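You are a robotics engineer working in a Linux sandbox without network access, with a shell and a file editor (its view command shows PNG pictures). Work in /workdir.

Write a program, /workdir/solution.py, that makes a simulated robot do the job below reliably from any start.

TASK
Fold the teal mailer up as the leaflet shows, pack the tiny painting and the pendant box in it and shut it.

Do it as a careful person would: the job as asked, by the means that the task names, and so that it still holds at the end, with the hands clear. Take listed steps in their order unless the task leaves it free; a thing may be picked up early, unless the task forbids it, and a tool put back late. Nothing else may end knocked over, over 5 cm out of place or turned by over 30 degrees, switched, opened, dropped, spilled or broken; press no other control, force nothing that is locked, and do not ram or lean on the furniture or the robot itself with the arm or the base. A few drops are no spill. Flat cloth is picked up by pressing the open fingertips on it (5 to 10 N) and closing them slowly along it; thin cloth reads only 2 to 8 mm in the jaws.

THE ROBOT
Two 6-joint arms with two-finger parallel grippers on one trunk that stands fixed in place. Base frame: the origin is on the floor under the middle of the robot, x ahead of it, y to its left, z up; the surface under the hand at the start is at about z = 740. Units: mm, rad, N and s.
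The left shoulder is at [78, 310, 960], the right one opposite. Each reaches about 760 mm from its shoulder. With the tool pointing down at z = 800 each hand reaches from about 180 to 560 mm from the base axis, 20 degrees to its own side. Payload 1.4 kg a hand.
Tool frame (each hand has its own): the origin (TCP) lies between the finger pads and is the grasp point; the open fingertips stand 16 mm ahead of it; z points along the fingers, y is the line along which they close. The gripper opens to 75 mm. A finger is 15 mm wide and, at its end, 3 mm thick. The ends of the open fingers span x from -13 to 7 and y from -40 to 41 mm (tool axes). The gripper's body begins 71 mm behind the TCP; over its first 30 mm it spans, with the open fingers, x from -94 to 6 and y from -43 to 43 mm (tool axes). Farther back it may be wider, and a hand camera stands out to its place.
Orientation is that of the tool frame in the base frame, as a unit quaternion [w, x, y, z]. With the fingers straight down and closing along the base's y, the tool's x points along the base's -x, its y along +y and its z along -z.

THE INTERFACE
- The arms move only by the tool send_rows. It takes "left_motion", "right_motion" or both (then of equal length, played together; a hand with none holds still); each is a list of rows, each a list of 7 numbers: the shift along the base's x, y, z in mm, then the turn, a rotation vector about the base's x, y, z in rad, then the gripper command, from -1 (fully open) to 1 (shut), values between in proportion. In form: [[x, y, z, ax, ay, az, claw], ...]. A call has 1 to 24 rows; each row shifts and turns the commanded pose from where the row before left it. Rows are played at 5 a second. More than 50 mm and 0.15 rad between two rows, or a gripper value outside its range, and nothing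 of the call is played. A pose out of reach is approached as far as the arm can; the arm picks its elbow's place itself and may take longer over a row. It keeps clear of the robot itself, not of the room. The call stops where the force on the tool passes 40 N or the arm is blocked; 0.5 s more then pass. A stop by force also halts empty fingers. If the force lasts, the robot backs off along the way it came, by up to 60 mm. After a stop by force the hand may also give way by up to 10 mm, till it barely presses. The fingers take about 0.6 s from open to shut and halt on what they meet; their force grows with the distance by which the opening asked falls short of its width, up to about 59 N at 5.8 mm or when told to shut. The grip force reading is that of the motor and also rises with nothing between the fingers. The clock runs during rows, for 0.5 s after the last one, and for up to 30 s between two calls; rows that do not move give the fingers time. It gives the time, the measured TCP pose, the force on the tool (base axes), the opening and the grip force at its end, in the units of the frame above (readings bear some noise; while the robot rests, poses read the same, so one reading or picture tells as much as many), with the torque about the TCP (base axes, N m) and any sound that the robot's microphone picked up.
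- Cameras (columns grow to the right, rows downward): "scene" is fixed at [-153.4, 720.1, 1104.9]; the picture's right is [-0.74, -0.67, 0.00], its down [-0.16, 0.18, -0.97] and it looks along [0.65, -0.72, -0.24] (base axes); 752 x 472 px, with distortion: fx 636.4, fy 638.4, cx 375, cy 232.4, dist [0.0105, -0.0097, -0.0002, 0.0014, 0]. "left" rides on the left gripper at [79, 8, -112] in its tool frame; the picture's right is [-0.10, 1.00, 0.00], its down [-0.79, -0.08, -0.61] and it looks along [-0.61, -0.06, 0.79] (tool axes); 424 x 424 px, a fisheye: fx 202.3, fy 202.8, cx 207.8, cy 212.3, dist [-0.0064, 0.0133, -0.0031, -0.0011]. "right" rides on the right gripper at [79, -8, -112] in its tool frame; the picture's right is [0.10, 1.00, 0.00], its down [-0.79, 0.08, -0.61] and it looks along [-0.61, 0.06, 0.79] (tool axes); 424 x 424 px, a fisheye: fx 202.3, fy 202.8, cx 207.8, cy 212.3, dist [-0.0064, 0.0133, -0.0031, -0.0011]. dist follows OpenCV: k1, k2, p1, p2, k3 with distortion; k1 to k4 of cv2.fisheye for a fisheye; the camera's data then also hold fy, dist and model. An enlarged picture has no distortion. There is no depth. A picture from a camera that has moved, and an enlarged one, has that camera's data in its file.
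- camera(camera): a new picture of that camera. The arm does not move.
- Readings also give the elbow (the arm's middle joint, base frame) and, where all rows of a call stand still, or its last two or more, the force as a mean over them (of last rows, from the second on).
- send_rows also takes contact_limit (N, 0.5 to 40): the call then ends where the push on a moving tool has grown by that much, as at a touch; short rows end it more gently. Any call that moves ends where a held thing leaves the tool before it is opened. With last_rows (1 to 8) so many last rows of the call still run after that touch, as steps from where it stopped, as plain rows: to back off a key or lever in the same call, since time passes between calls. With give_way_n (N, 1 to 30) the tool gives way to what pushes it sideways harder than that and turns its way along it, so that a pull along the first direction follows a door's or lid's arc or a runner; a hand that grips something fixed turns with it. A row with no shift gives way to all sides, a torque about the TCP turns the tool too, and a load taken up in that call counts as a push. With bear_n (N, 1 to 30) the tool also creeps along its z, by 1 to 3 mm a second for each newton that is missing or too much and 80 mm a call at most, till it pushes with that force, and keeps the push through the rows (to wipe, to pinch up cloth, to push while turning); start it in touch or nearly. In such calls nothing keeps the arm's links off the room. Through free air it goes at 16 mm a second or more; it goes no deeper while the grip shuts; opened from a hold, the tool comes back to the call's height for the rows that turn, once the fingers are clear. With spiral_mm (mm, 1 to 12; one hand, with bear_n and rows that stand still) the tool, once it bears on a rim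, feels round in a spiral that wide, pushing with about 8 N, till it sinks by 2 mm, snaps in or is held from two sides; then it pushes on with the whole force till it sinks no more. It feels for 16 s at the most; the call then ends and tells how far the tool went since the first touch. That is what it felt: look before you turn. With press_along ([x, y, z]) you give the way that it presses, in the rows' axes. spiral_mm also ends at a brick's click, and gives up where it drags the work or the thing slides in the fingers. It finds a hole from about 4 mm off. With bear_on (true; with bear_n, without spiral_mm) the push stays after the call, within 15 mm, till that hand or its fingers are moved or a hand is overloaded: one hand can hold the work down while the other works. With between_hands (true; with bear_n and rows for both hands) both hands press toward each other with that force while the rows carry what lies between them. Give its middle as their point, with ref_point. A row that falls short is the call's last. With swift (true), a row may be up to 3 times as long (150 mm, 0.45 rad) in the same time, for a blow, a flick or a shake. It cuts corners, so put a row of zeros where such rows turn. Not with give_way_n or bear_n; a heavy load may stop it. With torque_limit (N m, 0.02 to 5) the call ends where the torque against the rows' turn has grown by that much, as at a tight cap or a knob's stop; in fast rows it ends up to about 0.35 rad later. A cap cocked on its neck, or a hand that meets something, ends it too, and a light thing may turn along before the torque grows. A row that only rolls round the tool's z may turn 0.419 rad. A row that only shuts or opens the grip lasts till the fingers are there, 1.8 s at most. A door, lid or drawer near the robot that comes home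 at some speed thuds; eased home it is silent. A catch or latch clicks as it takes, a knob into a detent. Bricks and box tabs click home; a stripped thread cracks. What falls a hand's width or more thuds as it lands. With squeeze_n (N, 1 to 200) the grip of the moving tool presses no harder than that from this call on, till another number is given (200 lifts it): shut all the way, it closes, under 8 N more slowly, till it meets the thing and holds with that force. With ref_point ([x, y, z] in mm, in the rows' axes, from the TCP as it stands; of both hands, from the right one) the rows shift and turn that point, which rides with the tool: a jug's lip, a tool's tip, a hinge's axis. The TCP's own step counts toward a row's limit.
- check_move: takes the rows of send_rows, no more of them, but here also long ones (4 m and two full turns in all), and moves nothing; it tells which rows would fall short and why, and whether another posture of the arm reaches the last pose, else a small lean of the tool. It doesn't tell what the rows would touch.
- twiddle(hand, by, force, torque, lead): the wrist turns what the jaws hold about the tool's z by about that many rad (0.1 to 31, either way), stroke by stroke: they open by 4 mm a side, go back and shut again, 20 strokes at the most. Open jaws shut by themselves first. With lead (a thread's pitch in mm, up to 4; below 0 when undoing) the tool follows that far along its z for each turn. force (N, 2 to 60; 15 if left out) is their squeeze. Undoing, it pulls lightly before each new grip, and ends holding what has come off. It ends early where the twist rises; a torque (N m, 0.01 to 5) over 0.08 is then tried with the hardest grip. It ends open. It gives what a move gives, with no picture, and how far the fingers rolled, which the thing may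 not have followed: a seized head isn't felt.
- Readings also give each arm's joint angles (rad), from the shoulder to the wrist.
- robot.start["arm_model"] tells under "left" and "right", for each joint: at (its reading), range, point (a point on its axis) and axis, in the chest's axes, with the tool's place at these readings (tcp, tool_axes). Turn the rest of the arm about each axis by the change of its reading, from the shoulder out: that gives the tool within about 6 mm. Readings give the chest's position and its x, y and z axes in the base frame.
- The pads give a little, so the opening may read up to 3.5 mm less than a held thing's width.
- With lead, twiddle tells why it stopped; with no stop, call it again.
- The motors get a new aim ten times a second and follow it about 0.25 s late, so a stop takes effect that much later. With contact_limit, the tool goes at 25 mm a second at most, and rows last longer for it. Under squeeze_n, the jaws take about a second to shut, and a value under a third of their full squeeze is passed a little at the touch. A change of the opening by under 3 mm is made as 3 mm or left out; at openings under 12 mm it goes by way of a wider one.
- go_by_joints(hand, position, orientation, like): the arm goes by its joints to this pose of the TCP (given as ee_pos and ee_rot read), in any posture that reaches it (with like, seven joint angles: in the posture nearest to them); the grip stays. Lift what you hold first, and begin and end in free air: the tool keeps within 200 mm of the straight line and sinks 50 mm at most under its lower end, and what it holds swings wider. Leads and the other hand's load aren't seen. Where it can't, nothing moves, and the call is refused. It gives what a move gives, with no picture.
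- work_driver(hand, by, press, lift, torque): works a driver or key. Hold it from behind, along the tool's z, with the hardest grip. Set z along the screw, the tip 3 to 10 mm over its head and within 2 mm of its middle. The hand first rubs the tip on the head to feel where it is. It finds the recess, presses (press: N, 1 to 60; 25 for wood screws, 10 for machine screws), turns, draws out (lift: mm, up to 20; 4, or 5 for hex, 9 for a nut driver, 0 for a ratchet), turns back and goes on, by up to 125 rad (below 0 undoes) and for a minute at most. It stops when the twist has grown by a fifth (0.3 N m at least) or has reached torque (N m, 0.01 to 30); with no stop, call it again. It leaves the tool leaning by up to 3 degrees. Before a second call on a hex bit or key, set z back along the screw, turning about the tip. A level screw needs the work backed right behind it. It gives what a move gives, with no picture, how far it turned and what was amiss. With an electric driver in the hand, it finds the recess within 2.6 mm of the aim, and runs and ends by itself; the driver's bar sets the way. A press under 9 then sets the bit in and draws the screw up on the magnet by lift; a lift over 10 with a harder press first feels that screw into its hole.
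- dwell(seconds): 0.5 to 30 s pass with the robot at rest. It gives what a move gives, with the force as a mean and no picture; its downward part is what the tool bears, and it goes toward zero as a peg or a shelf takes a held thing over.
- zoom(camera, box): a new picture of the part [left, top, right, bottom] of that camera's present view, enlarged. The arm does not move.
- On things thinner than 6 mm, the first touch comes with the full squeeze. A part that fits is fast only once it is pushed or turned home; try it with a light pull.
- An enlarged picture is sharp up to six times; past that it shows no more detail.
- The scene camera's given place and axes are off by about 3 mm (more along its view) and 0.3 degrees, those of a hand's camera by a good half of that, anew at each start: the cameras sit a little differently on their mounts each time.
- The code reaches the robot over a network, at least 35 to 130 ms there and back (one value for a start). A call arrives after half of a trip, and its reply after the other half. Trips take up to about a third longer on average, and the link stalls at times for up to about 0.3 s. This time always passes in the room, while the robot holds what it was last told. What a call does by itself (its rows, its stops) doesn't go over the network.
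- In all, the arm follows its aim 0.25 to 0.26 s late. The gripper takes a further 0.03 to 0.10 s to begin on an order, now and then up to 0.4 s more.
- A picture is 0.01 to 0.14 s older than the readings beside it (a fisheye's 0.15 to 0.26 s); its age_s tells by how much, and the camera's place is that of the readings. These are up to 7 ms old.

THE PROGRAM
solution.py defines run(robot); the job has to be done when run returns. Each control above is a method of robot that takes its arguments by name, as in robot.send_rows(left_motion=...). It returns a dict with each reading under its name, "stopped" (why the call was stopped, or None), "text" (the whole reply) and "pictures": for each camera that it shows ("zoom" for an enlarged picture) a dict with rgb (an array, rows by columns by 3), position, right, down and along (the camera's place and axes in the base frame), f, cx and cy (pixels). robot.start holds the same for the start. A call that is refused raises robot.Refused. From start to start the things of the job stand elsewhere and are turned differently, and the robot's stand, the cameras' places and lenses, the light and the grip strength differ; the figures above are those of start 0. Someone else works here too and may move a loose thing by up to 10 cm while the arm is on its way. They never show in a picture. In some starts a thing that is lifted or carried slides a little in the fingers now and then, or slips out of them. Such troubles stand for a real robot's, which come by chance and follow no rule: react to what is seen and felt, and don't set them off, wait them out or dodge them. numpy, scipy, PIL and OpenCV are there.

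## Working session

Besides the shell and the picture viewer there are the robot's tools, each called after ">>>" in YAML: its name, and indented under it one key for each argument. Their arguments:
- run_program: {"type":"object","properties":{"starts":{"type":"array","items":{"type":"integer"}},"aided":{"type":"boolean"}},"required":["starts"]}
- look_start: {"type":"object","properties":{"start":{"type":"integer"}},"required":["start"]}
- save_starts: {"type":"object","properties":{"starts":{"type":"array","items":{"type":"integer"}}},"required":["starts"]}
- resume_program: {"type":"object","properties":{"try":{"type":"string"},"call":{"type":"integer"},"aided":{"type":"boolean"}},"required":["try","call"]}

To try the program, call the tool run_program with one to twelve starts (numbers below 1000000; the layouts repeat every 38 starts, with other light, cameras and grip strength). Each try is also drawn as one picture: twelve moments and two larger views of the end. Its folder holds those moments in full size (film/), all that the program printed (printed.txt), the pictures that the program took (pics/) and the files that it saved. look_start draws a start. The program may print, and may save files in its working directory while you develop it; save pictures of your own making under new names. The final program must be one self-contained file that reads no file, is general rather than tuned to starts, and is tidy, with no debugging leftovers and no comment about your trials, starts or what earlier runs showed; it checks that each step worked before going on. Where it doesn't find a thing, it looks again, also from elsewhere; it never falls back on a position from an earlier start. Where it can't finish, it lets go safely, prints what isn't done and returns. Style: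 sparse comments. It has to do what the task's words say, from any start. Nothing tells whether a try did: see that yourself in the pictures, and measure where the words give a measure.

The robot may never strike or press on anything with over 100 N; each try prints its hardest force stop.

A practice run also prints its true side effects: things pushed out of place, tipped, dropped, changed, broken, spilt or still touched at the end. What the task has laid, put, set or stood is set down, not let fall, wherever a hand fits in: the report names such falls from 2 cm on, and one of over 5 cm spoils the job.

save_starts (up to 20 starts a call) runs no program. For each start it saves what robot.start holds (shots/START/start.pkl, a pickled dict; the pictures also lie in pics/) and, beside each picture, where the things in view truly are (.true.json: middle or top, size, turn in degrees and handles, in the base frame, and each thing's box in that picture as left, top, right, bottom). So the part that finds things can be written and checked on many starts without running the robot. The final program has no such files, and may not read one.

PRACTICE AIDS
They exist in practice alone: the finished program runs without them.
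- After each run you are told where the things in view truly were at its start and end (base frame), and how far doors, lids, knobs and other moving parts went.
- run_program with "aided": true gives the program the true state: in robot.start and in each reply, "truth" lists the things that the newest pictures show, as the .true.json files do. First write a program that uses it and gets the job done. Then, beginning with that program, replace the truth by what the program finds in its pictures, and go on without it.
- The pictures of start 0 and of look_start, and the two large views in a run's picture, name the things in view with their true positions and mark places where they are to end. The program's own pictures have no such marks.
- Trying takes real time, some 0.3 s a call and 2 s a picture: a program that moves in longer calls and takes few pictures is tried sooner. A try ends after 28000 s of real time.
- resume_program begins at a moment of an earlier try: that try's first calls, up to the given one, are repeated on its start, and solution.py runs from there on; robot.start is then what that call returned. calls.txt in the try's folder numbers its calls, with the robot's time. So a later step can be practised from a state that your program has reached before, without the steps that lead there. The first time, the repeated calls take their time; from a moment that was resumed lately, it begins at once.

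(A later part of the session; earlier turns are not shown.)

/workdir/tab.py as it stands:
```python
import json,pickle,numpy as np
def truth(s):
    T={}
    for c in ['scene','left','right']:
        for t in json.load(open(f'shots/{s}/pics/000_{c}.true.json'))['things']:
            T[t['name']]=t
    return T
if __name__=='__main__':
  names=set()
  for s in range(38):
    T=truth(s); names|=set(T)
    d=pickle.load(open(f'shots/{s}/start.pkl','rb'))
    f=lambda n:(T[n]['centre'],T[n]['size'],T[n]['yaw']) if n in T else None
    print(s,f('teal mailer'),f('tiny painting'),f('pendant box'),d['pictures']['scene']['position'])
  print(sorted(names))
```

>>> run_program:
  starts: [5]
  aided: true

```text
start 5: the program ran to its end; ended at 1 s after 11 calls; force stops 0; side effects: none; picture: runs/005_start5/film.png
truly, at the start (base frame, mm): teal mailer middle [424.0, -20.0, 741.0], turned -95.0 degrees; tiny painting middle [520.0, 312.0, 748.0], turned -130.0 degrees; teal mailer inside top [428.0, -20.0, 743.0], turned -95.0 degrees; pendant box middle [666.0, -204.0, 749.0], turned -121.0 degrees; teal mailer right inner wall middle [408.0, -202.0, 741.0], turned to 0.0 degrees (shut 90.0, open 0.0); teal mailer right wall top middle [411.0, -170.0, 741.0], turned to 0.0 degrees (shut 90.0, open 0.0); teal mailer left inner wall middle [440.0, 162.0, 741.0], turned to 0.0 degrees (shut 90.0, open 0.0); teal mailer right front ear middle [333.0, -121.0, 741.0], turned to -0.0 degrees (shut 90.0, open 0.0); teal mailer right outer wall middle [414.0, -137.0, 741.0], turned to -0.0 degrees (shut 90.0, open 0.0); teal mailer left wall top middle [437.0, 130.0, 741.0], turned to 0.0 degrees (shut 90.0, open 0.0); teal mailer left front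 ear middle [352.0, 96.0, 741.0], turned to -0.0 degrees (shut 90.0, open 0.0)
truly, at the end (base frame, mm): teal mailer middle [424.0, -20.0, 741.0], turned -95.0 degrees; tiny painting middle [520.0, 312.0, 748.0], turned -130.0 degrees; teal mailer inside top [428.0, -20.0, 743.0], turned -95.0 degrees; pendant box middle [666.0, -204.0, 749.0], turned -121.0 degrees; teal mailer right inner wall middle [408.0, -202.0, 741.0], turned to 0.0 degrees (shut 90.0, open 0.0); teal mailer right wall top middle [411.0, -170.0, 741.0], turned to 0.0 degrees (shut 90.0, open 0.0); teal mailer right front ear middle [333.0, -121.0, 741.0], turned to -0.0 degrees (shut 90.0, open 0.0); teal mailer left inner wall middle [440.0, 162.0, 741.0], turned to 0.0 degrees (shut 90.0, open 0.0); teal mailer right outer wall middle [414.0, -137.0, 741.0], turned to -0.0 degrees (shut 90.0, open 0.0); teal mailer left wall top middle [437.0, 130.0, 741.0], turned to 0.0 degrees (shut 90.0, open 0.0); teal mailer left front ear middle [352.0, 96.0, 741.0], turned to -0.0 degrees (shut 90.0, open 0.0)
truly, parts that move: teal mailer right inner wall turns from 90 (shut) to 0 (open) degrees: 0 at the start, 0 to 0 on the way, 0 at the end; teal mailer right wall top turns from 90 (shut) to 0 (open) degrees: 0 at the start, 0 to 0 on the way, 0 at the end; teal mailer left inner wall turns from 90 (shut) to 0 (open) degrees: 0 at the start, 0 to 0 on the way, 0 at the end; teal mailer right front ear turns from 90 (shut) to 0 (open) degrees: -0 at the start, -0 to -0 on the way, -0 at the end; teal mailer right outer wall turns from 90 (shut) to 0 (open) degrees: -0 at the start, -0 to -0 on the way, -0 at the end; teal mailer left wall top turns from 90 (shut) to 0 (open) degrees: 0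 at the start, 0 to 0 on the way, 0 at the end; teal mailer left front ear turns from 90 (shut) to 0 (open) degrees: -0 at the start, -0 to -0 on the way, -0 at the end
```

View /workdir/runs/004_start0/pics/001_zoom.png

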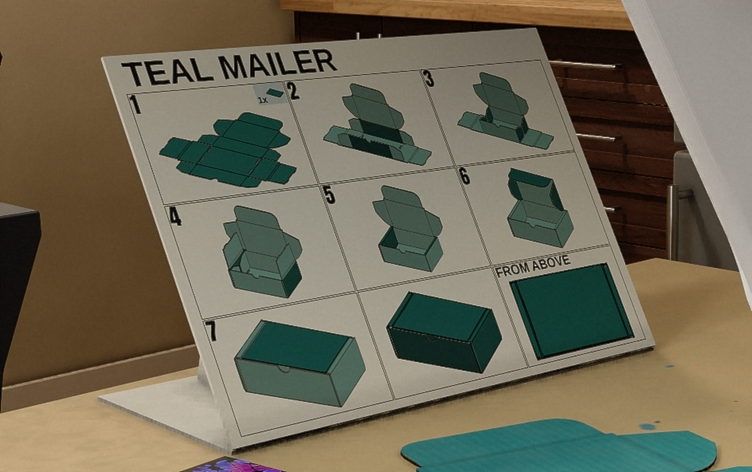

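```bash
cd /workdir; cat > mont.py <<'E'
import sys
from PIL import Image,ImageDraw
def mont(files,out,cols=2,scale=1.0):
    ims=[Image.open(f).convert('RGB') for f in files]
    ims=[i.resize((int(i.width*scale),int(i.height*scale)),Image.LANCZOS) for i in ims]
    w=max(i.width for i in ims);h=max(i.height for i in ims)
    W=Image.new('RGB',(w*cols,h*((len(ims)+cols-1)//cols)))
    for k,(i,f) in enumerate(zip(ims,files)):
        d=ImageDraw.Draw(i); d.rectangle((0,0,170,13),fill='black'); d.text((2,1),'/'.join(f.split('/')[-3::2]),fill='yellow')
        W.paste(i,(w*(k%cols),h*(k//cols)))
    W.save(out)
if __name__=='__main__':
    mont(sys.argv[4:],sys.argv[1],int(sys.argv[2]),float(sys.argv[3]))
E
python3 mont.py v/a.png 2 1 runs/005_start5/pics/00[2-7]_zoom.png; python3 mont.py v/b.png 2 1 runs/005_start5/pics/00[89]_zoom.png runs/005_start5/pics/01*_zoom.png
```

```text
(no output)
```

View /workdir/v/a.png

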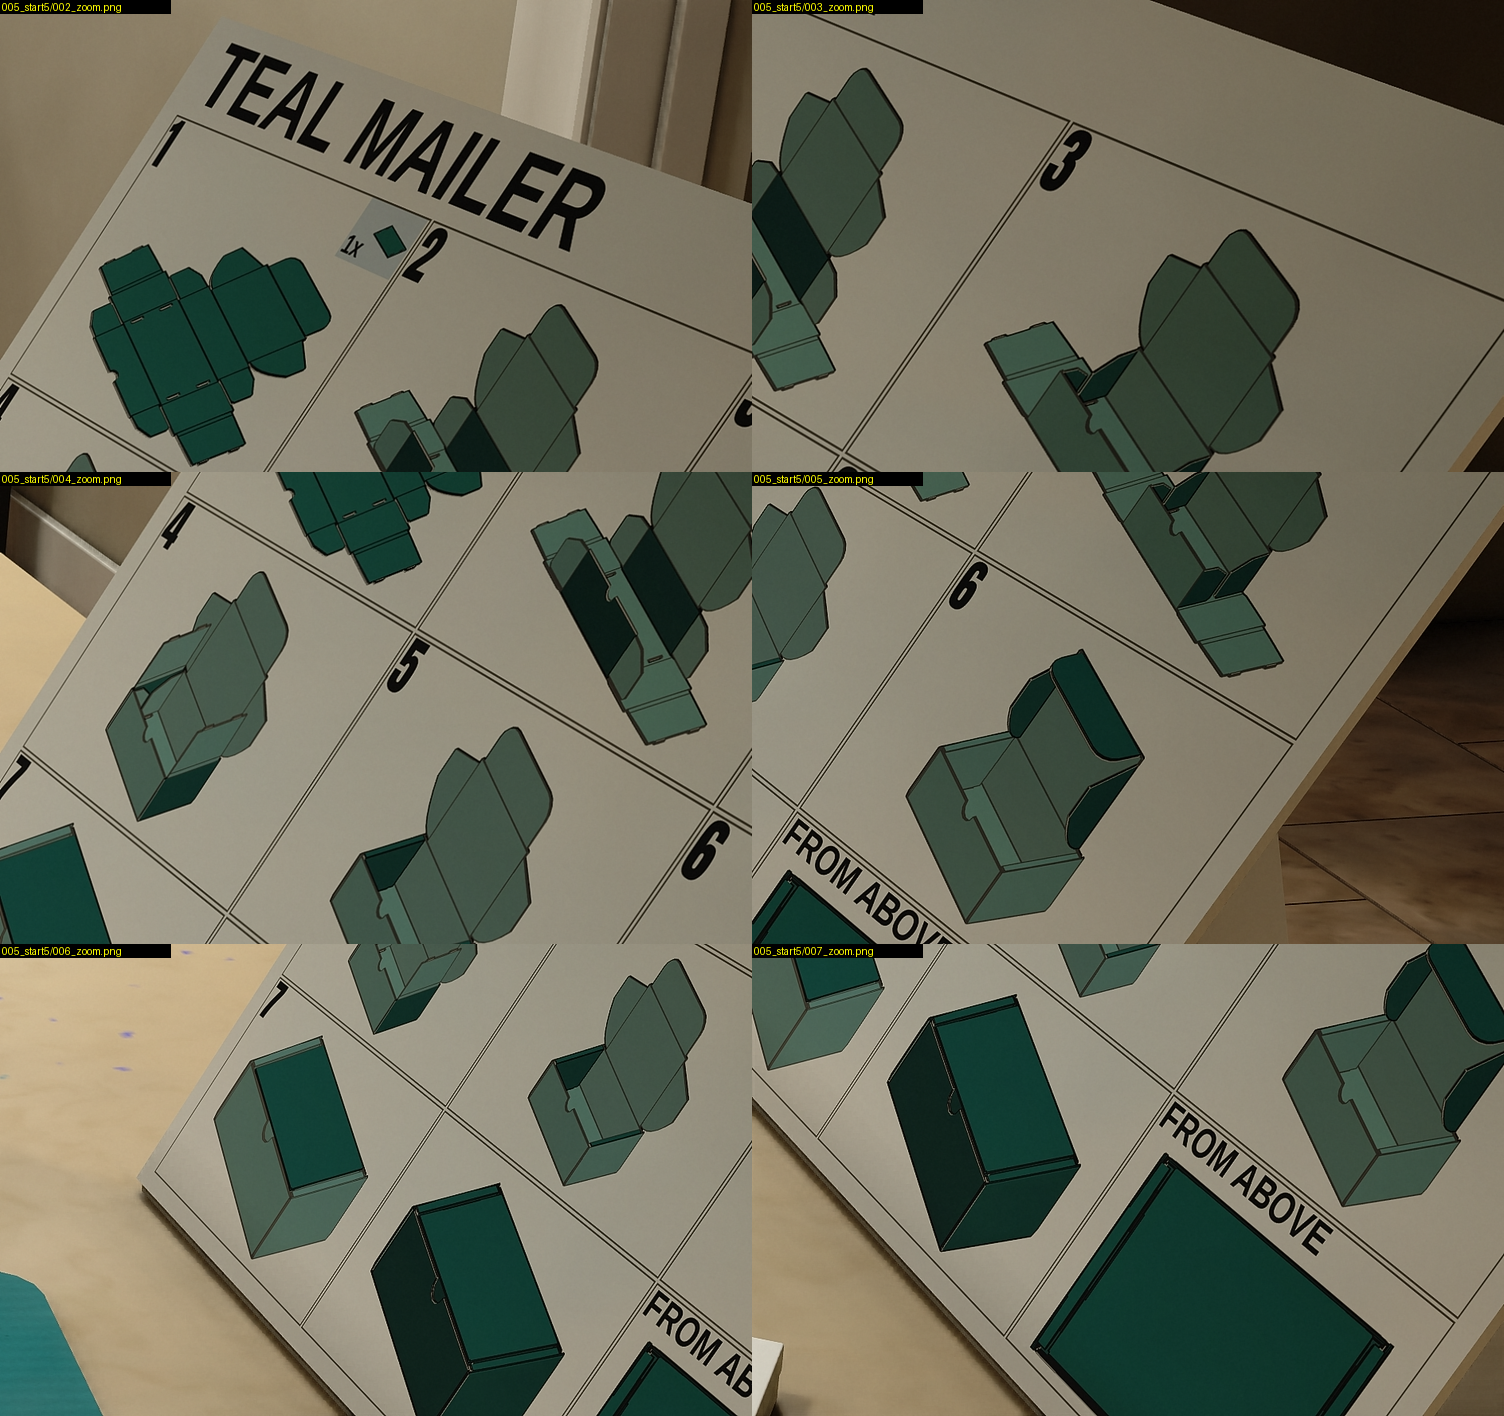

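View /workdir/v/b.png

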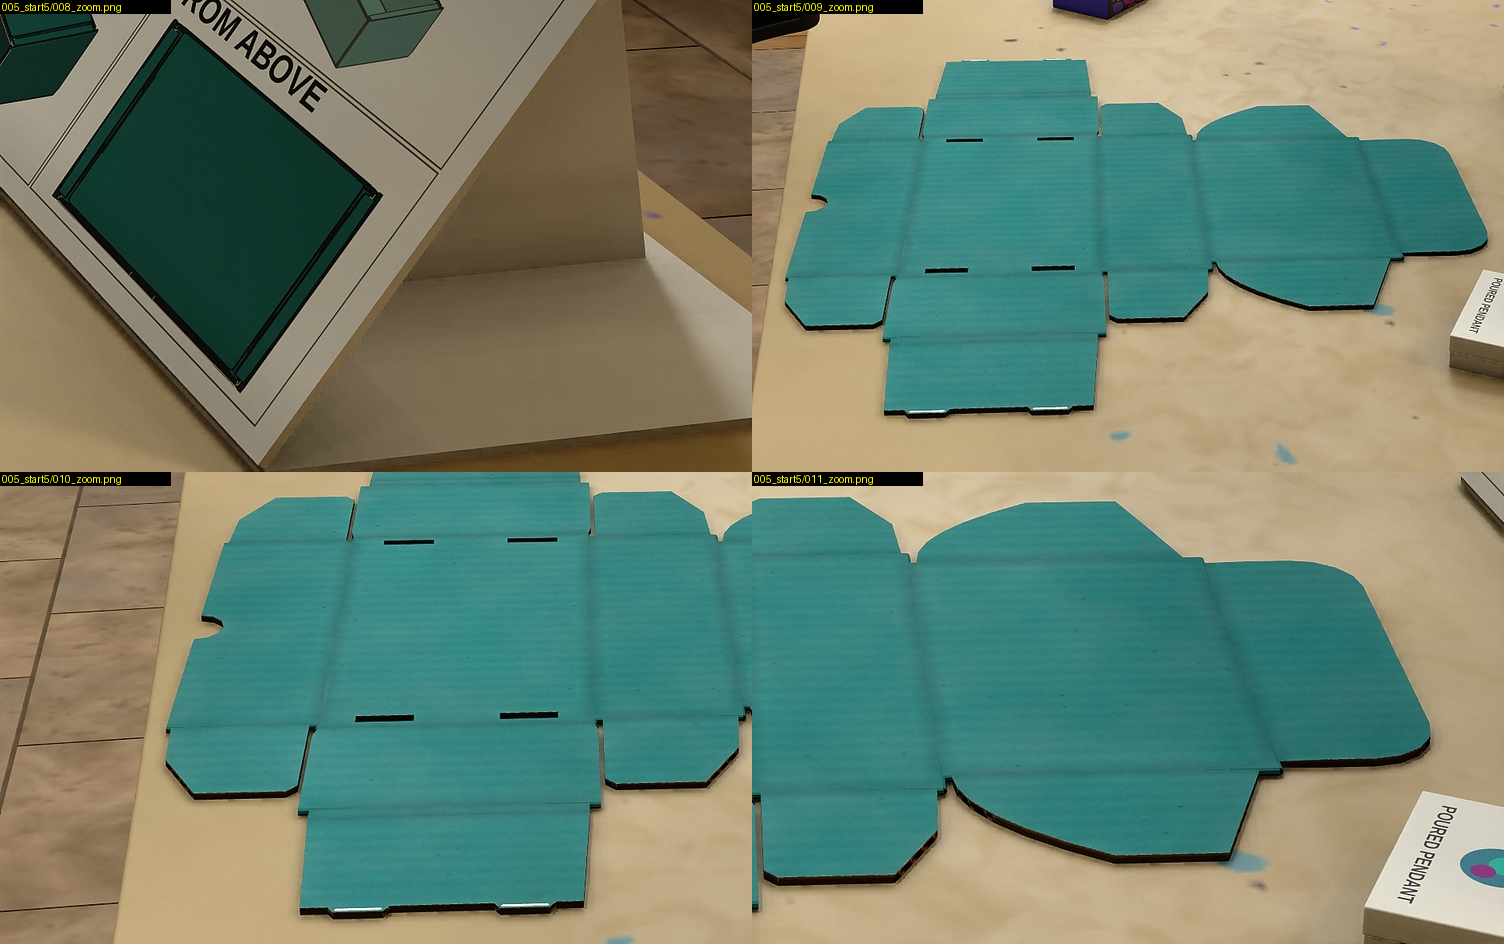

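```bash
cd /workdir; python3 -c "
import pkgutil
print(sorted(m.name for m in pkgutil.iter_modules() if 'site-packages' in str(m.module_finder)))
import cv2,scipy,numpy;print(cv2.__version__,scipy.__version__,numpy.__version__)"; which gcc g++ cc clang
cat > fit0.py <<'E'
from tab import *
# hinge layout in the blank's own frame, averaged over starts
import collections
acc=collections.defaultdict(list)
for s in range(38):
    T=truth(s); m=T['teal mailer']; c=np.array(m['centre'][:2]); a=np.radians(m['yaw'])
    R=np.array([[np.cos(a),np.sin(a)],[-np.sin(a),np.cos(a)]])
    for n,t in T.items():
        if 'pivot' in t:
            acc[n].append(np.r_[R@(np.array(t['centre'][:2])-c),R@(np.array(t['pivot'][:2])-c),R@(np.array(t.get('handles',[t['centre']])[0][:2])-c),R@np.array(t['axis'][:2]),t['shut_open']])
np.set_printoptions(precision=1,suppress=True,linewidth=150)
for n in sorted(acc): print(n.ljust(32),len(acc[n]),np.mean(acc[n],0))
E
python3 fit0.py
cat > solution.py <<'E'
import numpy as np, os, sys, time
def run(robot):
    print(os.getcwd(), os.path.exists('/workdir/tab.py'), [m for m in dir(robot) if not m.startswith('_')])
    r=robot.camera(camera='scene')
E
python3 -c "
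import pickle
from PIL import Image
Image.fromarray(pickle.load(open('shots/28/start.pkl','rb'))['pictures']['scene']['rgb']).save('v/a.png')"
```

```text
['OpenGL', 'PIL', 'absl', 'etils', 'fsspec', 'glfw', 'importlib_resources', 'mujoco', 'numpy', 'scipy', 'typing_extensions', 'zipp']
4.12.0 1.16.1 2.3.5
teal mailer back wall            27 [ 0.1 83.7  0.1 54.   0.1 83.7  1.  -0.  90.   0. ]
teal mailer front wall           24 [ -0.1 -83.1  -0.1 -53.9  -0.1 -83.1  -1.    0.   90.    0. ]
teal mailer left back ear        21 [-108.5   82.3  -84.8   84.5 -126.8   78.4    0.     1.    90.     0. ]
teal mailer left front ear       25 [-108.8  -82.   -84.9  -84.1 -127.   -78.1    0.     1.    90.     0. ]
teal mailer left inner wall      18 [-183.1    0.3 -154.1    0.1 -204.3    0.1    0.     1.    90.     0. ]
teal mailer left lid wing        16 [ -98.3  166.   -76.8  164.  -118.7  177.     0.     1.    90.     0. ]
teal mailer left outer wall      23 [-118.     0.1  -88.3    0.1 -118.     0.1    0.     1.    90.     0. ]
teal mailer left wall top        18 [-150.7    0.2 -147.3    0.2 -150.7    0.2    0.     1.    90.     0. ]
teal mailer lid                  21 [  0.2 165.5   0.2 113.1   0.2 165.5   1.   -0.   90.    0. ]
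teal mailer right back ear       25 [108.6  82.   85.   84.3 127.   78.2  -0.   -1.   90.    0. ]
teal mailer right front ear      29 [108.5 -82.1  84.8 -84.2 126.7 -78.3  -0.   -1.   90.    0. ]
teal mailer right inner wall     27 [183.1  -0.1 154.   -0.2 204.4  -0.2  -0.   -1.   90.    0. ]
teal mailer right lid wing       23 [ 98.7 165.9  77.1 163.8 119.2 176.8  -0.   -1.   90.    0. ]
teal mailer right outer wall     29 [117.9   0.   88.3   0.  117.9   0.   -0.   -1.   90.    0. ]
teal mailer right wall top       28 [150.9  -0.1 147.2  -0.1 150.9  -0.1  -0.   -1.   90.    0. ]
teal mailer tuck flap            17 [  0.3 243.6   0.4 217.5   0.5 261.8   1.   -0.   90.    0. ]which: no gcc in (/usr/local/sbin:/usr/local/bin:/usr/sbin:/usr/bin:/sbin:/bin)
which: no g++ in (/usr/local/sbin:/usr/local/bin:/usr/sbin:/usr/bin:/sbin:/bin)
which: no cc in (/usr/local/sbin:/usr/local/bin:/usr/sbin:/usr/bin:/sbin:/bin)
which: no clang in (/usr/local/sbin:/usr/local/bin:/usr/sbin:/usr/bin:/sbin:/bin)
```

View /workdir/v/a.png

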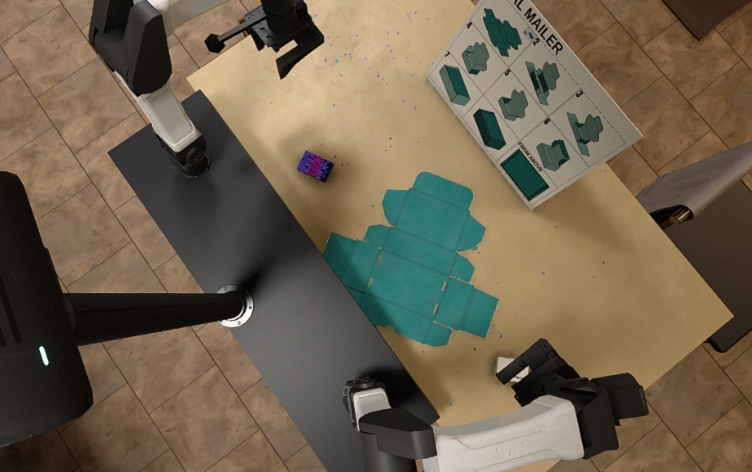

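```bash
cd /workdir; python3 -c "import mujoco; print(mujoco.__version__)"
cat > solution.py <<'E'
import numpy as np, os, sys, time
def run(robot):
    print(os.getcwd(), os.path.exists('/workdir/tab.py'), [m for m in dir(robot) if not m.startswith('_')])
    for b in ([310,160,520,360],[370,165,500,260],[380,260,510,355]):
        r=robot.zoom(camera='scene',box=b)
E
```

```text
3.10.0
```

>>> run_program:
  starts: [28]
  aided: true

```text
start 28: the program ran to its end; ended at 0 s after 3 calls; force stops 0; side effects: none; picture: runs/006_start28/film.png
truly, at the start (base frame, mm): teal mailer middle [279.0, -185.0, 741.0], turned -59.0 degrees; tiny painting middle [272.0, 170.0, 748.0], turned 117.0 degrees; teal mailer inside top [282.0, -183.0, 743.0], turned -59.0 degrees; pendant box middle [352.0, -479.0, 749.0], turned -45.0 degrees; teal mailer right front ear middle [265.0, -321.0, 741.0], turned to -0.0 degrees (shut 90.0, open 0.0); teal mailer right inner wall middle [374.0, -342.0, 741.0], turned to 0.0 degrees (shut 90.0, open 0.0); teal mailer right wall top middle [357.0, -314.0, 741.0], turned to 0.0 degrees (shut 90.0, open 0.0); teal mailer right outer wall middle [340.0, -286.0, 741.0], turned to -0.0 degrees (shut 90.0, open 0.0); teal mailer front wall middle [208.0, -229.0, 741.0], turned to 0.0 degrees (shut 90.0, open 0.0); teal mailer right back ear middle [405.0, -235.0, 741.0], turned to 0.0 degrees (shut 90.0, open 0.0); teal mailer back wall middle [350.0, -142.0, 741.0], turned to -0.0 degrees (shut 90.0, open 0.0); teal mailer right lid wing middle [472.0, -183.0, 741.0], turned to 0.0 degrees (shut 90.0, open 0.0); teal mailer left front ear middle [152.0, -135.0, 741.0], turned to -0.0 degrees (shut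 90.0, open 0.0); teal mailer left lid wing middle [369.0, -15.0, 741.0], turned to 0.0 degrees (shut 90.0, open 0.0); teal mailer lid middle [420.0, -99.0, 741.0], turned to -0.0 degrees (shut 90.0, open 0.0); teal mailer left outer wall middle [217.0, -85.0, 741.0], turned to -0.0 degrees (shut 90.0, open 0.0)
truly, at the end (base frame, mm): teal mailer middle [279.0, -185.0, 741.0], turned -59.0 degrees; tiny painting middle [272.0, 170.0, 748.0], turned 117.0 degrees; teal mailer inside top [282.0, -183.0, 743.0], turned -59.0 degrees; pendant box middle [352.0, -479.0, 749.0], turned -45.0 degrees; teal mailer right front ear middle [265.0, -321.0, 741.0], turned to -0.0 degrees (shut 90.0, open 0.0); teal mailer right inner wall middle [374.0, -342.0, 741.0], turned to 0.0 degrees (shut 90.0, open 0.0); teal mailer right wall top middle [357.0, -314.0, 741.0], turned to 0.0 degrees (shut 90.0, open 0.0); teal mailer right outer wall middle [340.0, -286.0, 741.0], turned to -0.0 degrees (shut 90.0, open 0.0); teal mailer front wall middle [208.0, -229.0, 741.0], turned to 0.0 degrees (shut 90.0, open 0.0); teal mailer right back ear middle [405.0, -235.0, 741.0], turned to 0.0 degrees (shut 90.0, open 0.0); teal mailer back wall middle [350.0, -142.0, 741.0], turned to -0.0 degrees (shut 90.0, open 0.0); teal mailer right lid wing middle [472.0, -183.0, 741.0], turned to 0.0 degrees (shut 90.0, open 0.0); teal mailer left front ear middle [152.0, -135.0, 741.0], turned to -0.0 degrees (shut 90.0, open 0.0); teal mailer left lid wing middle [369.0, -15.0, 741.0], turned to 0.0 degrees (shut 90.0, open 0.0); teal mailer lid middle [420.0, -99.0, 741.0], turned to -0.0 degrees (shut 90.0, open 0.0); teal mailer left outer wall middle [217.0, -85.0, 741.0], turned to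 -0.0 degrees (shut 90.0, open 0.0)
truly, parts that move: teal mailer right front ear turns from 90 (shut) to 0 (open) degrees: -0 at the start, -0 to -0 on the way, -0 at the end; teal mailer right inner wall turns from 90 (shut) to 0 (open) degrees: 0 at the start, 0 to 0 on the way, 0 at the end; teal mailer right wall top turns from 90 (shut) to 0 (open) degrees: 0 at the start, 0 to 0 on the way, 0 at the end; teal mailer right outer wall turns from 90 (shut) to 0 (open) degrees: -0 at the start, -0 to -0 on the way, -0 at the end; teal mailer front wall turns from 90 (shut) to 0 (open) degrees: 0 at the start, 0 to 0 on the way, 0 at the end; teal mailer right back ear turns from 90 (shut) to 0 (open) degrees: 0 at the start, 0 to 0 on the way, 0 at the end; teal mailer back wall turns from 90 (shut) to 0 (open) degrees: -0 at the start, -0 to -0 on the way, -0 at the end; teal mailer right lid wing turns from 90 (shut) to 0 (open) degrees: 0 at the start, 0 to 0 on the way, 0 at the end
/workdir/runs/006_start28 True ['Refused', 'start']
```

```bash
cd /workdir; mkdir -p dev; cat > dev/cam.py <<'E'
import numpy as np, cv2, json
from PIL import Image
def load(path):
    p=json.load(open(path.replace('.png','.json')))
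    p={k:(np.array(v) if isinstance(v,list) else v) for k,v in p.items()}
    p['rgb']=np.array(Image.open(path).convert('RGB')); return p
def camR(p):
    R=np.stack([p['right'],p['down'],p['along']],1).astype(float)
    u,_,vt=np.linalg.svd(R); return u@vt
def lens(p,X):
    """camera-frame points -> pixels"""
    X=np.asarray(X,float); x,y,z=X[...,0],X[...,1],X[...,2]
    fx=p['f']; fy=p.get('fy',fx); m=p.get('model')
    if m=='fisheye':
        r=np.hypot(x,y)+1e-12; t=np.arctan2(r,z); k=p['dist']; t2=t*t
        s=t*(1+t2*(k[0]+t2*(k[1]+t2*(k[2]+t2*k[3]))))/r
        a,b=x*s,y*s
    else:
        z=np.maximum(z,1e-6); a,b=x/z,y/z
        if m=='radial':
            k1,k2,p1,p2,k3=p['dist']; r2=np.minimum(a*a+b*b,2.0); s=1+r2*(k1+r2*(k2+r2*k3))
            a,b=a*s+2*p1*a*b+p2*(r2+2*a*a), b*s+p1*(r2+2*b*b)+2*p2*a*b
    return np.stack([fx*a+p['cx'],fy*b+p['cy']],-1)
def project(p,P):
    return lens(p,(np.asarray(P,float)-p['position'])@camR(p))
def rectify(p,c,yaw,ur,vr,res,z=743.):
    u=np.arange(ur[0],ur[1],res); v=np.arange(vr[1],vr[0],-res); U,V=np.meshgrid(u,v)
    a=np.radians(yaw); P=np.stack([c[0]+U*np.cos(a)-V*np.sin(a),c[1]+U*np.sin(a)+V*np.cos(a),np.full_like(U,z)],-1)
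    q=project(p,P).astype(np.float32)
    return cv2.remap(p['rgb'],q[...,0],q[...,1],cv2.INTER_CUBIC)
E
cat > t.py <<'E'
import sys; sys.path.insert(0,'dev')
from cam import *
p=load('runs/005_start5/pics/009_zoom.png')
im=rectify(p,(424,-20),-95,(-230,230),(-130,290),1/3)
def grid(im,ur,vr,res,step=20):
    for u in range(-400,400,step):
        x=int((u-ur[0])/res)
        if 0<=x<im.shape[1]: cv2.line(im,(x,0),(x,im.shape[0]),(255,0,0),1); cv2.putText(im,str(u),(x+1,10),0,0.35,(0,0,0))
    for v in range(-400,400,step):
        y=int((vr[1]-v)/res)
        if 0<=y<im.shape[0]: cv2.line(im,(0,y),(im.shape[1],y),(255,0,0),1); cv2.putText(im,str(v),(1,y-1),0,0.35,(0,0,0))
    return im
p=load('runs/006_start28/pics/001_zoom.png')
im=rectify(p,(279,-185),-59,(-230,230),(-130,290),1/3)
g=grid(im.copy(),(-230,230),(-130,290),1/3)
Image.fromarray((im*0.75+g*0.25).astype('uint8')).save('v/a.png')
E
python3 t.py
```

```text
(no output)
```

View /workdir/v/a.png

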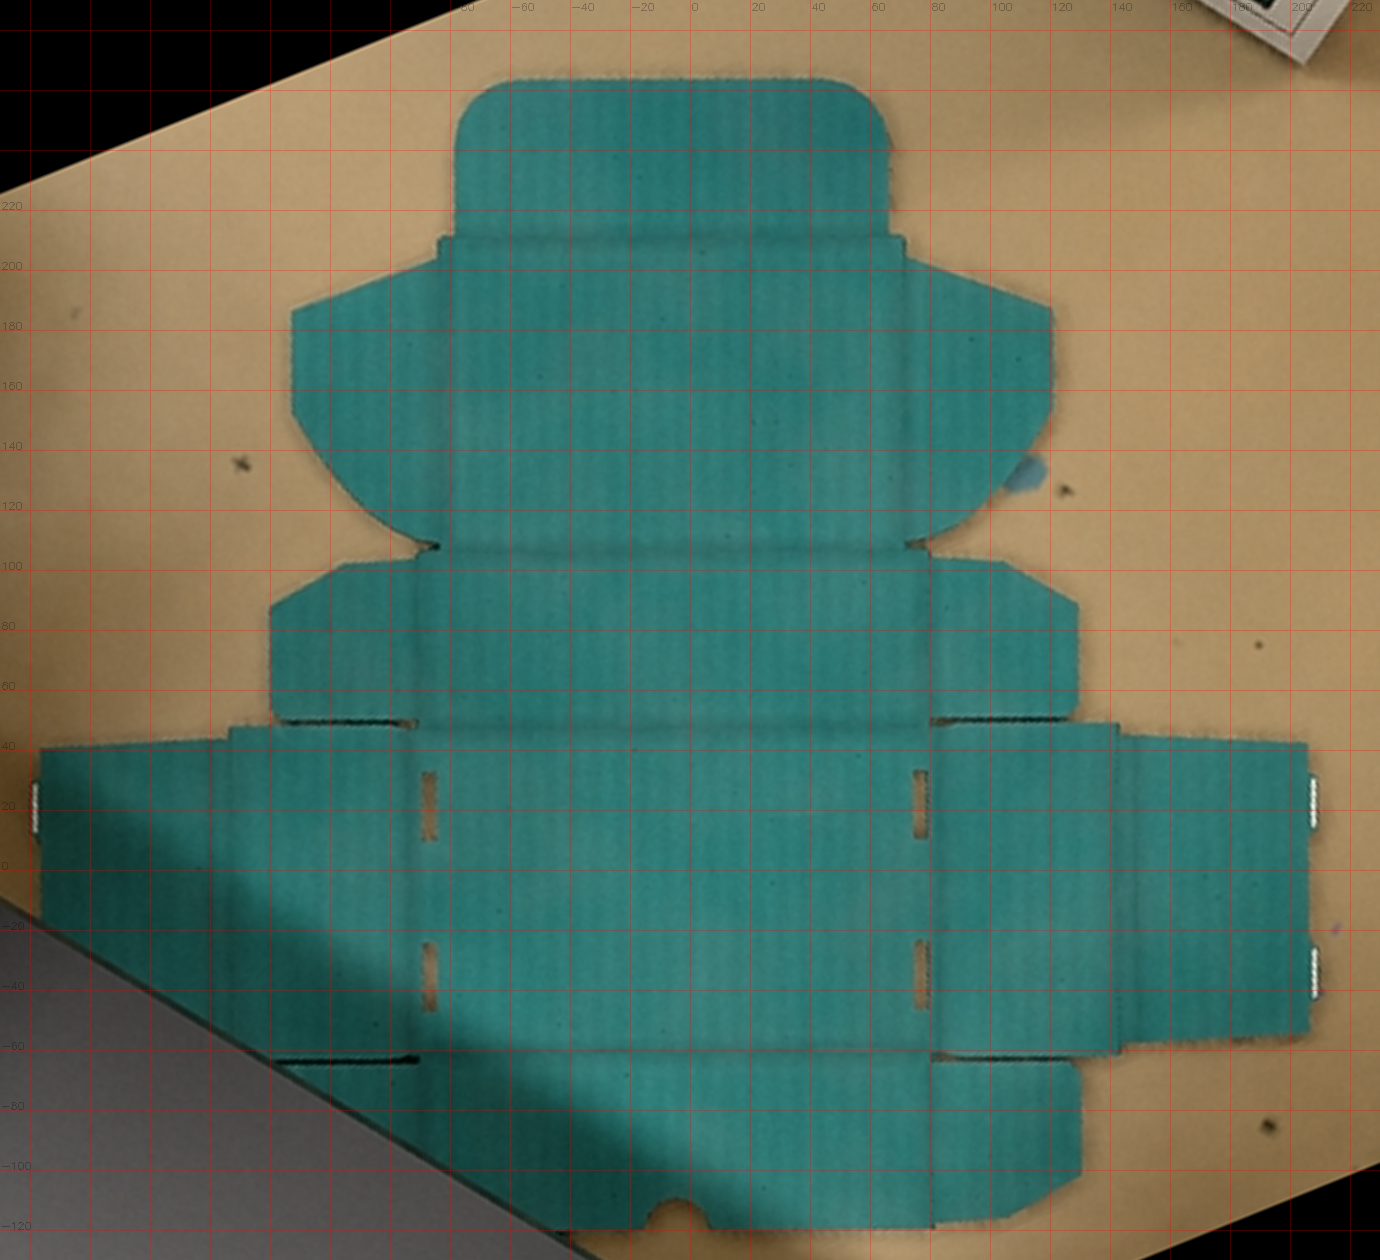

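```bash
cd /workdir; cat > dev/rb.py <<'E'
import numpy as np, pickle
from scipy.spatial.transform import Rotation as Rot
from cam import *
np.set_printoptions(precision=1,suppress=True,linewidth=170)
DOWN=np.array([[-1.,0,0],[0,1,0],[0,0,-1]])
def rv(v): return Rot.from_rotvec(np.asarray(v,float)).as_matrix()
def Rz(d): return rv([0,0,np.radians(d)])
def Ry(d): return rv([0,np.radians(d),0])
def Rx(d): return rv([np.radians(d),0,0])
def logR(R): return Rot.from_matrix(R).as_rotvec()
def q2R(q): return Rot.from_quat([q[1],q[2],q[3],q[0]]).as_matrix()
class Bot:
    def __init__(s,robot):
        s.robot=robot; s.r=robot.start; s.log=[]
        s.cmd={h:s.pose(h) for h in('left','right')}
        s.grip={h:1-2*min(s.r[h+'_gripper_width'],75)/75 for h in('left','right')}
    def pose(s,h): return np.array(s.r[h+'_ee_pos'],float),q2R(s.r[h+'_ee_rot'])
    def rows(s,h,p,R,g,n):
        p0,R0=s.cmd[h]
        return [[*((p-p0)/n),*(logR(R@R0.T)/n),g] for _ in range(n)]
    def move(s,h,p=None,R=None,g=None,step=40,turn=0.14,n=1,**kw):
        p0,R0=s.cmd[h]; p=p0 if p is None else np.array(p,float); R=R0 if R is None else R
        g=s.grip[h] if g is None else g
        n=int(max(n,np.ceil(np.linalg.norm(p-p0)/step),np.ceil(np.linalg.norm(logR(R@R0.T))/turn)))
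        rows=s.rows(h,p,R,g,n)
        for i in range(0,n,24):
            s.r=s.robot.send_rows(**{h+'_motion':[[float(x) for x in r] for r in rows[i:i+24]]},**kw)
            if s.r['stopped']: print('STOP',s.r['stopped']); break
        s.cmd[h]=(p,R); s.grip[h]=g
        return s.r
    def show(s,h,tag=''):
        p,R=s.pose(h); print(tag,h,'p',p,'err',p-s.cmd[h][0],'rot',np.degrees(logR(R@s.cmd[h][1].T)),'F',np.array(s.r[h+'_wrist_force']),'w',s.r[h+'_gripper_width'])
    def zoom_at(s,P,size,cam='scene'):
        p=s.robot.start['pictures'][cam]; c=project(p,P); d=np.linalg.norm(P-p['position']); w=size/d*p['f']/2
        b=[c[0]-w,c[1]-w*.63,c[0]+w,c[1]+w*.63]
        return s.robot.zoom(camera=cam,box=[int(np.clip(x,0,m)) for x,m in zip(b,(752,472,752,472))])
E
cat > solution.py <<'E'
import sys; sys.path.insert(0,'/workdir/dev')
from rb import *
def run(robot):
    b=Bot(robot); h='right'
    P=np.array([400,-300,900.])
    b.move(h,P,DOWN); b.show(h); print(b.r['text']); print(b.r.keys(), b.r['pictures'].keys())
    b.zoom_at(P+[0,0,50],300)
    b.move(h,P,Rz(90)@DOWN); b.show(h); b.zoom_at(P+[0,0,50],300)
    b.move(h,P,Rz(-90)@DOWN); b.show(h); b.zoom_at(P+[0,0,50],300)
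    b.move(h,g=1,n=5); b.show(h); b.zoom_at(P+[0,0,50],300)
    b.move(h,P,Rz(-30)@DOWN); b.show(h); b.zoom_at(P+[0,0,50],300)
    b.move(h,P,Rz(90)@DOWN); b.show(h); b.zoom_at(P+[0,0,50],300)
    for i in range(3):
        b.move(h,n=2); b.show(h)
    robot.camera(camera='right')
E
```

```text
(no output)
```

>>> run_program:
  starts: [5]

```text
start 5: the program ran to its end; ended at 21 s after 16 calls; force stops 0; side effects: none; picture: runs/007_start5/film.png
truly, at the start (base frame, mm): teal mailer middle [424.0, -20.0, 741.0], turned -95.0 degrees; tiny painting middle [520.0, 312.0, 748.0], turned -130.0 degrees; teal mailer inside top [428.0, -20.0, 743.0], turned -95.0 degrees; pendant box middle [666.0, -204.0, 749.0], turned -121.0 degrees; teal mailer right inner wall middle [408.0, -202.0, 741.0], turned to 0.0 degrees (shut 90.0, open 0.0); teal mailer right wall top middle [411.0, -170.0, 741.0], turned to 0.0 degrees (shut 90.0, open 0.0); teal mailer left inner wall middle [440.0, 162.0, 741.0], turned to 0.0 degrees (shut 90.0, open 0.0); teal mailer right front ear middle [333.0, -121.0, 741.0], turned to -0.0 degrees (shut 90.0, open 0.0); teal mailer right outer wall middle [414.0, -137.0, 741.0], turned to -0.0 degrees (shut 90.0, open 0.0); teal mailer left wall top middle [437.0, 130.0, 741.0], turned to 0.0 degrees (shut 90.0, open 0.0); teal mailer left front ear middle [352.0, 96.0, 741.0], turned to -0.0 degrees (shut 90.0, open 0.0)
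truly, at the end (base frame, mm): teal mailer middle [424.0, -20.0, 741.0], turned -95.0 degrees; tiny painting middle [520.0, 312.0, 748.0], turned -130.0 degrees; teal mailer inside top [428.0, -20.0, 743.0], turned -95.0 degrees; pendant box middle [666.0, -204.0, 749.0], turned -121.0 degrees; teal mailer right inner wall middle [408.0, -202.0, 741.0], turned to 0.0 degrees (shut 90.0, open 0.0); teal mailer right wall top middle [411.0, -170.0, 741.0], turned to 0.0 degrees (shut 90.0, open 0.0); teal mailer right outer wall middle [414.0, -137.0, 741.0], turned to -0.0 degrees (shut 90.0, open 0.0); teal mailer right back ear middle [496.0, -135.0, 741.0], turned to 0.0 degrees (shut 90.0, open 0.0); teal mailer right front ear middle [333.0, -121.0, 741.0], turned to -0.0 degrees (shut 90.0, open 0.0); teal mailer right lid wing middle [581.0, -133.0, 741.0], turned to 0.0 degrees (shut 90.0, open 0.0); teal mailer back wall middle [507.0, -27.0, 741.0], turned to -0.0 degrees (shut 90.0, open 0.0); teal mailer front wall middle [341.0, -13.0, 741.0], turned to 0.0 degrees (shut 90.0, open 0.0); teal mailer lid middle [589.0, -35.0, 741.0], turned to -0.0 degrees (shut 90.0, open 0.0); teal mailer tuck flap middle [667.0, -42.0, 741.0], turned to -0.0 degrees (shut 90.0, open 0.0); teal mailer left inner wall middle [440.0, 162.0, 741.0], turned to 0.0 degrees (shut 90.0, open 0.0); teal mailer left back ear middle [516.0, 81.0, 741.0], turned to 0.0 degrees (shut 90.0, open 0.0)
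truly, parts that move: teal mailer right inner wall turns from 90 (shut) to 0 (open) degrees: 0 at the start, 0 to 0 on the way, 0 at the end; teal mailer right wall top turns from 90 (shut) to 0 (open) degrees: 0 at the start, 0 to 0 on the way, 0 at the end; teal mailer left inner wall turns from 90 (shut) to 0 (open) degrees: 0 at the start, 0 to 0 on the way, 0 at the end; teal mailer right front ear turns from 90 (shut) to 0 (open) degrees: -0 at the start, -0 to -0 on the way, -0 at the end; teal mailer right outer wall turns from 90 (shut) to 0 (open) degrees: -0 at the start, -0 to -0 on the way, -0 at the end; teal mailer left wall top turns from 90 (shut) to 0 (open) degrees: 0 at the start, 0 to 0 on the way, 0 at the end; teal mailer left front ear turns from 90 (shut) to 0 (open) degrees: -0 at the start, -0 to -0 on the way, -0 at the end; teal mailer right back ear turns from 90 (shut) to 0 (open) degrees: 0 at the start, 0 to 0 on the way, 0 at the end
 right p [ 394.1 -302.5  901.1] err [-5.9 -2.5  1.1] rot [0.  0.7 1.4] F [-2.5  0.4 -0.9] w 75.1
time: 1.8
left_ee_pos: [260.4, 467.0, 981.9]
left_ee_rot: [-0.003, -0.004, 1.0, 0.001]
left_wrist_force: [-1.0, 0.2, -0.6]
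left_moment: [0.01, 0.01, 0.04]
left_gripper_width: 75.1
left_grasp_force: 0.1
left_joint angles: [-0.599, 0.094, 0.0, 1.721, 1.33, 1.576, -0.59]
left_elbow: [97.1, 325.0, 1223.0]
right_ee_pos: [394.1, -302.5, 901.1]
right_ee_rot: [-0.006, -0.012, 1.0, 0.0]
right_wrist_force: [-2.5, 0.4, -0.9]
right_moment: [-0.08, 0.05, 0.04]
right_gripper_width: 75.1
right_grasp_force: 0.0
right_joint angles: [-0.003, 0.452, 0.0, 1.587, 1.117, 1.571, -0.028]
right_elbow: [195.0, -300.1, 1198.1]
right joints allow a turn about the tool's z of: [2.094, -2.094]
chest position: [-0.2, 0.2, 959.9]
chest axes: [[1.0, 0.0, 0.0], [0.0, 1.0, 0.0], [0.0, 0.0, 1.0]]
dict_keys(['stopped', 'text', 'time', 'left_ee_pos', 'left_ee_rot', 'left_wrist_force', 'left_moment', 'left_gripper_width', 'left_grasp_force', 'left_joint angles', 'left_elbow', 'right_ee_pos', 'right_ee_rot', 'right_wrist_force', 'right_moment', 'right_gripper_width', 'right_grasp_force', 'right_joint angles', 'right_elbow', "right joints allow a turn about the tool's z of", 'chest position', 'chest axes', 'pictures']) dict_keys([])
 right p [ 397.7 -302.2  896.2] err [-2.3 -2.2 -3.8] rot [-0.1  1.5 -2.5] F [2.5 0.2 0.7] w 75.1
 right p [ 398.  -297.5  896.7] err [-2.   2.5 -3.3] rot [0.1 1.2 2.6] F [ 2.  -0.2 -0.8] w 75.1
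 right p [ 399.3 -297.6  896.8] err [-0.7  2.4 -3.2] rot [0.1 1.2 0.6] F [ 1.3  0.2 -0.1] w 0.0
 right p [ 398.9 -300.8  901.6] err [-1.1 -0.8  1.6] rot [-0.1 -0.7 -2.6] F [-2.4  0.  -1. ] w 0.0
 right p [ 397.1 -302.1  896.6] err [-2.9 -2.1 -3.4] rot [-0.1  1.1 -2.1] F [0.7 0.1 0.3] w 0.0
 right p [ 398.  -302.1  896.8] err [-2.  -2.1 -3.2] rot [-0.1  1.2 -1.1] F [ 1.2 -0.3 -0.3] w 0.0
 right p [ 398.  -302.   896.8] err [-2.  -2.  -3.2] rot [-0.1  1.1 -1.1] F [ 0.7 -0.2  0.4] w 0.0
 right p [ 398.  -302.   896.9] err [-2.  -2.  -3.1] rot [-0.1  1.1 -1.1] F [ 1.   0.4 -1. ] w 0.0
```

```bash
cd /workdir; d=$(ls -d runs/* | tail -1); ls $d/pics; python3 mont.py v/a.png 2 1 $d/pics/*zoom.png
```

```text
000_left.json
000_left.png
000_right.json
000_right.png
000_scene.json
000_scene.png
002_zoom.json
002_zoom.png
004_zoom.json
004_zoom.png
007_zoom.json
007_zoom.png
009_zoom.json
009_zoom.png
011_zoom.json
011_zoom.png
014_zoom.json
014_zoom.png
018_right.json
018_right.png
```

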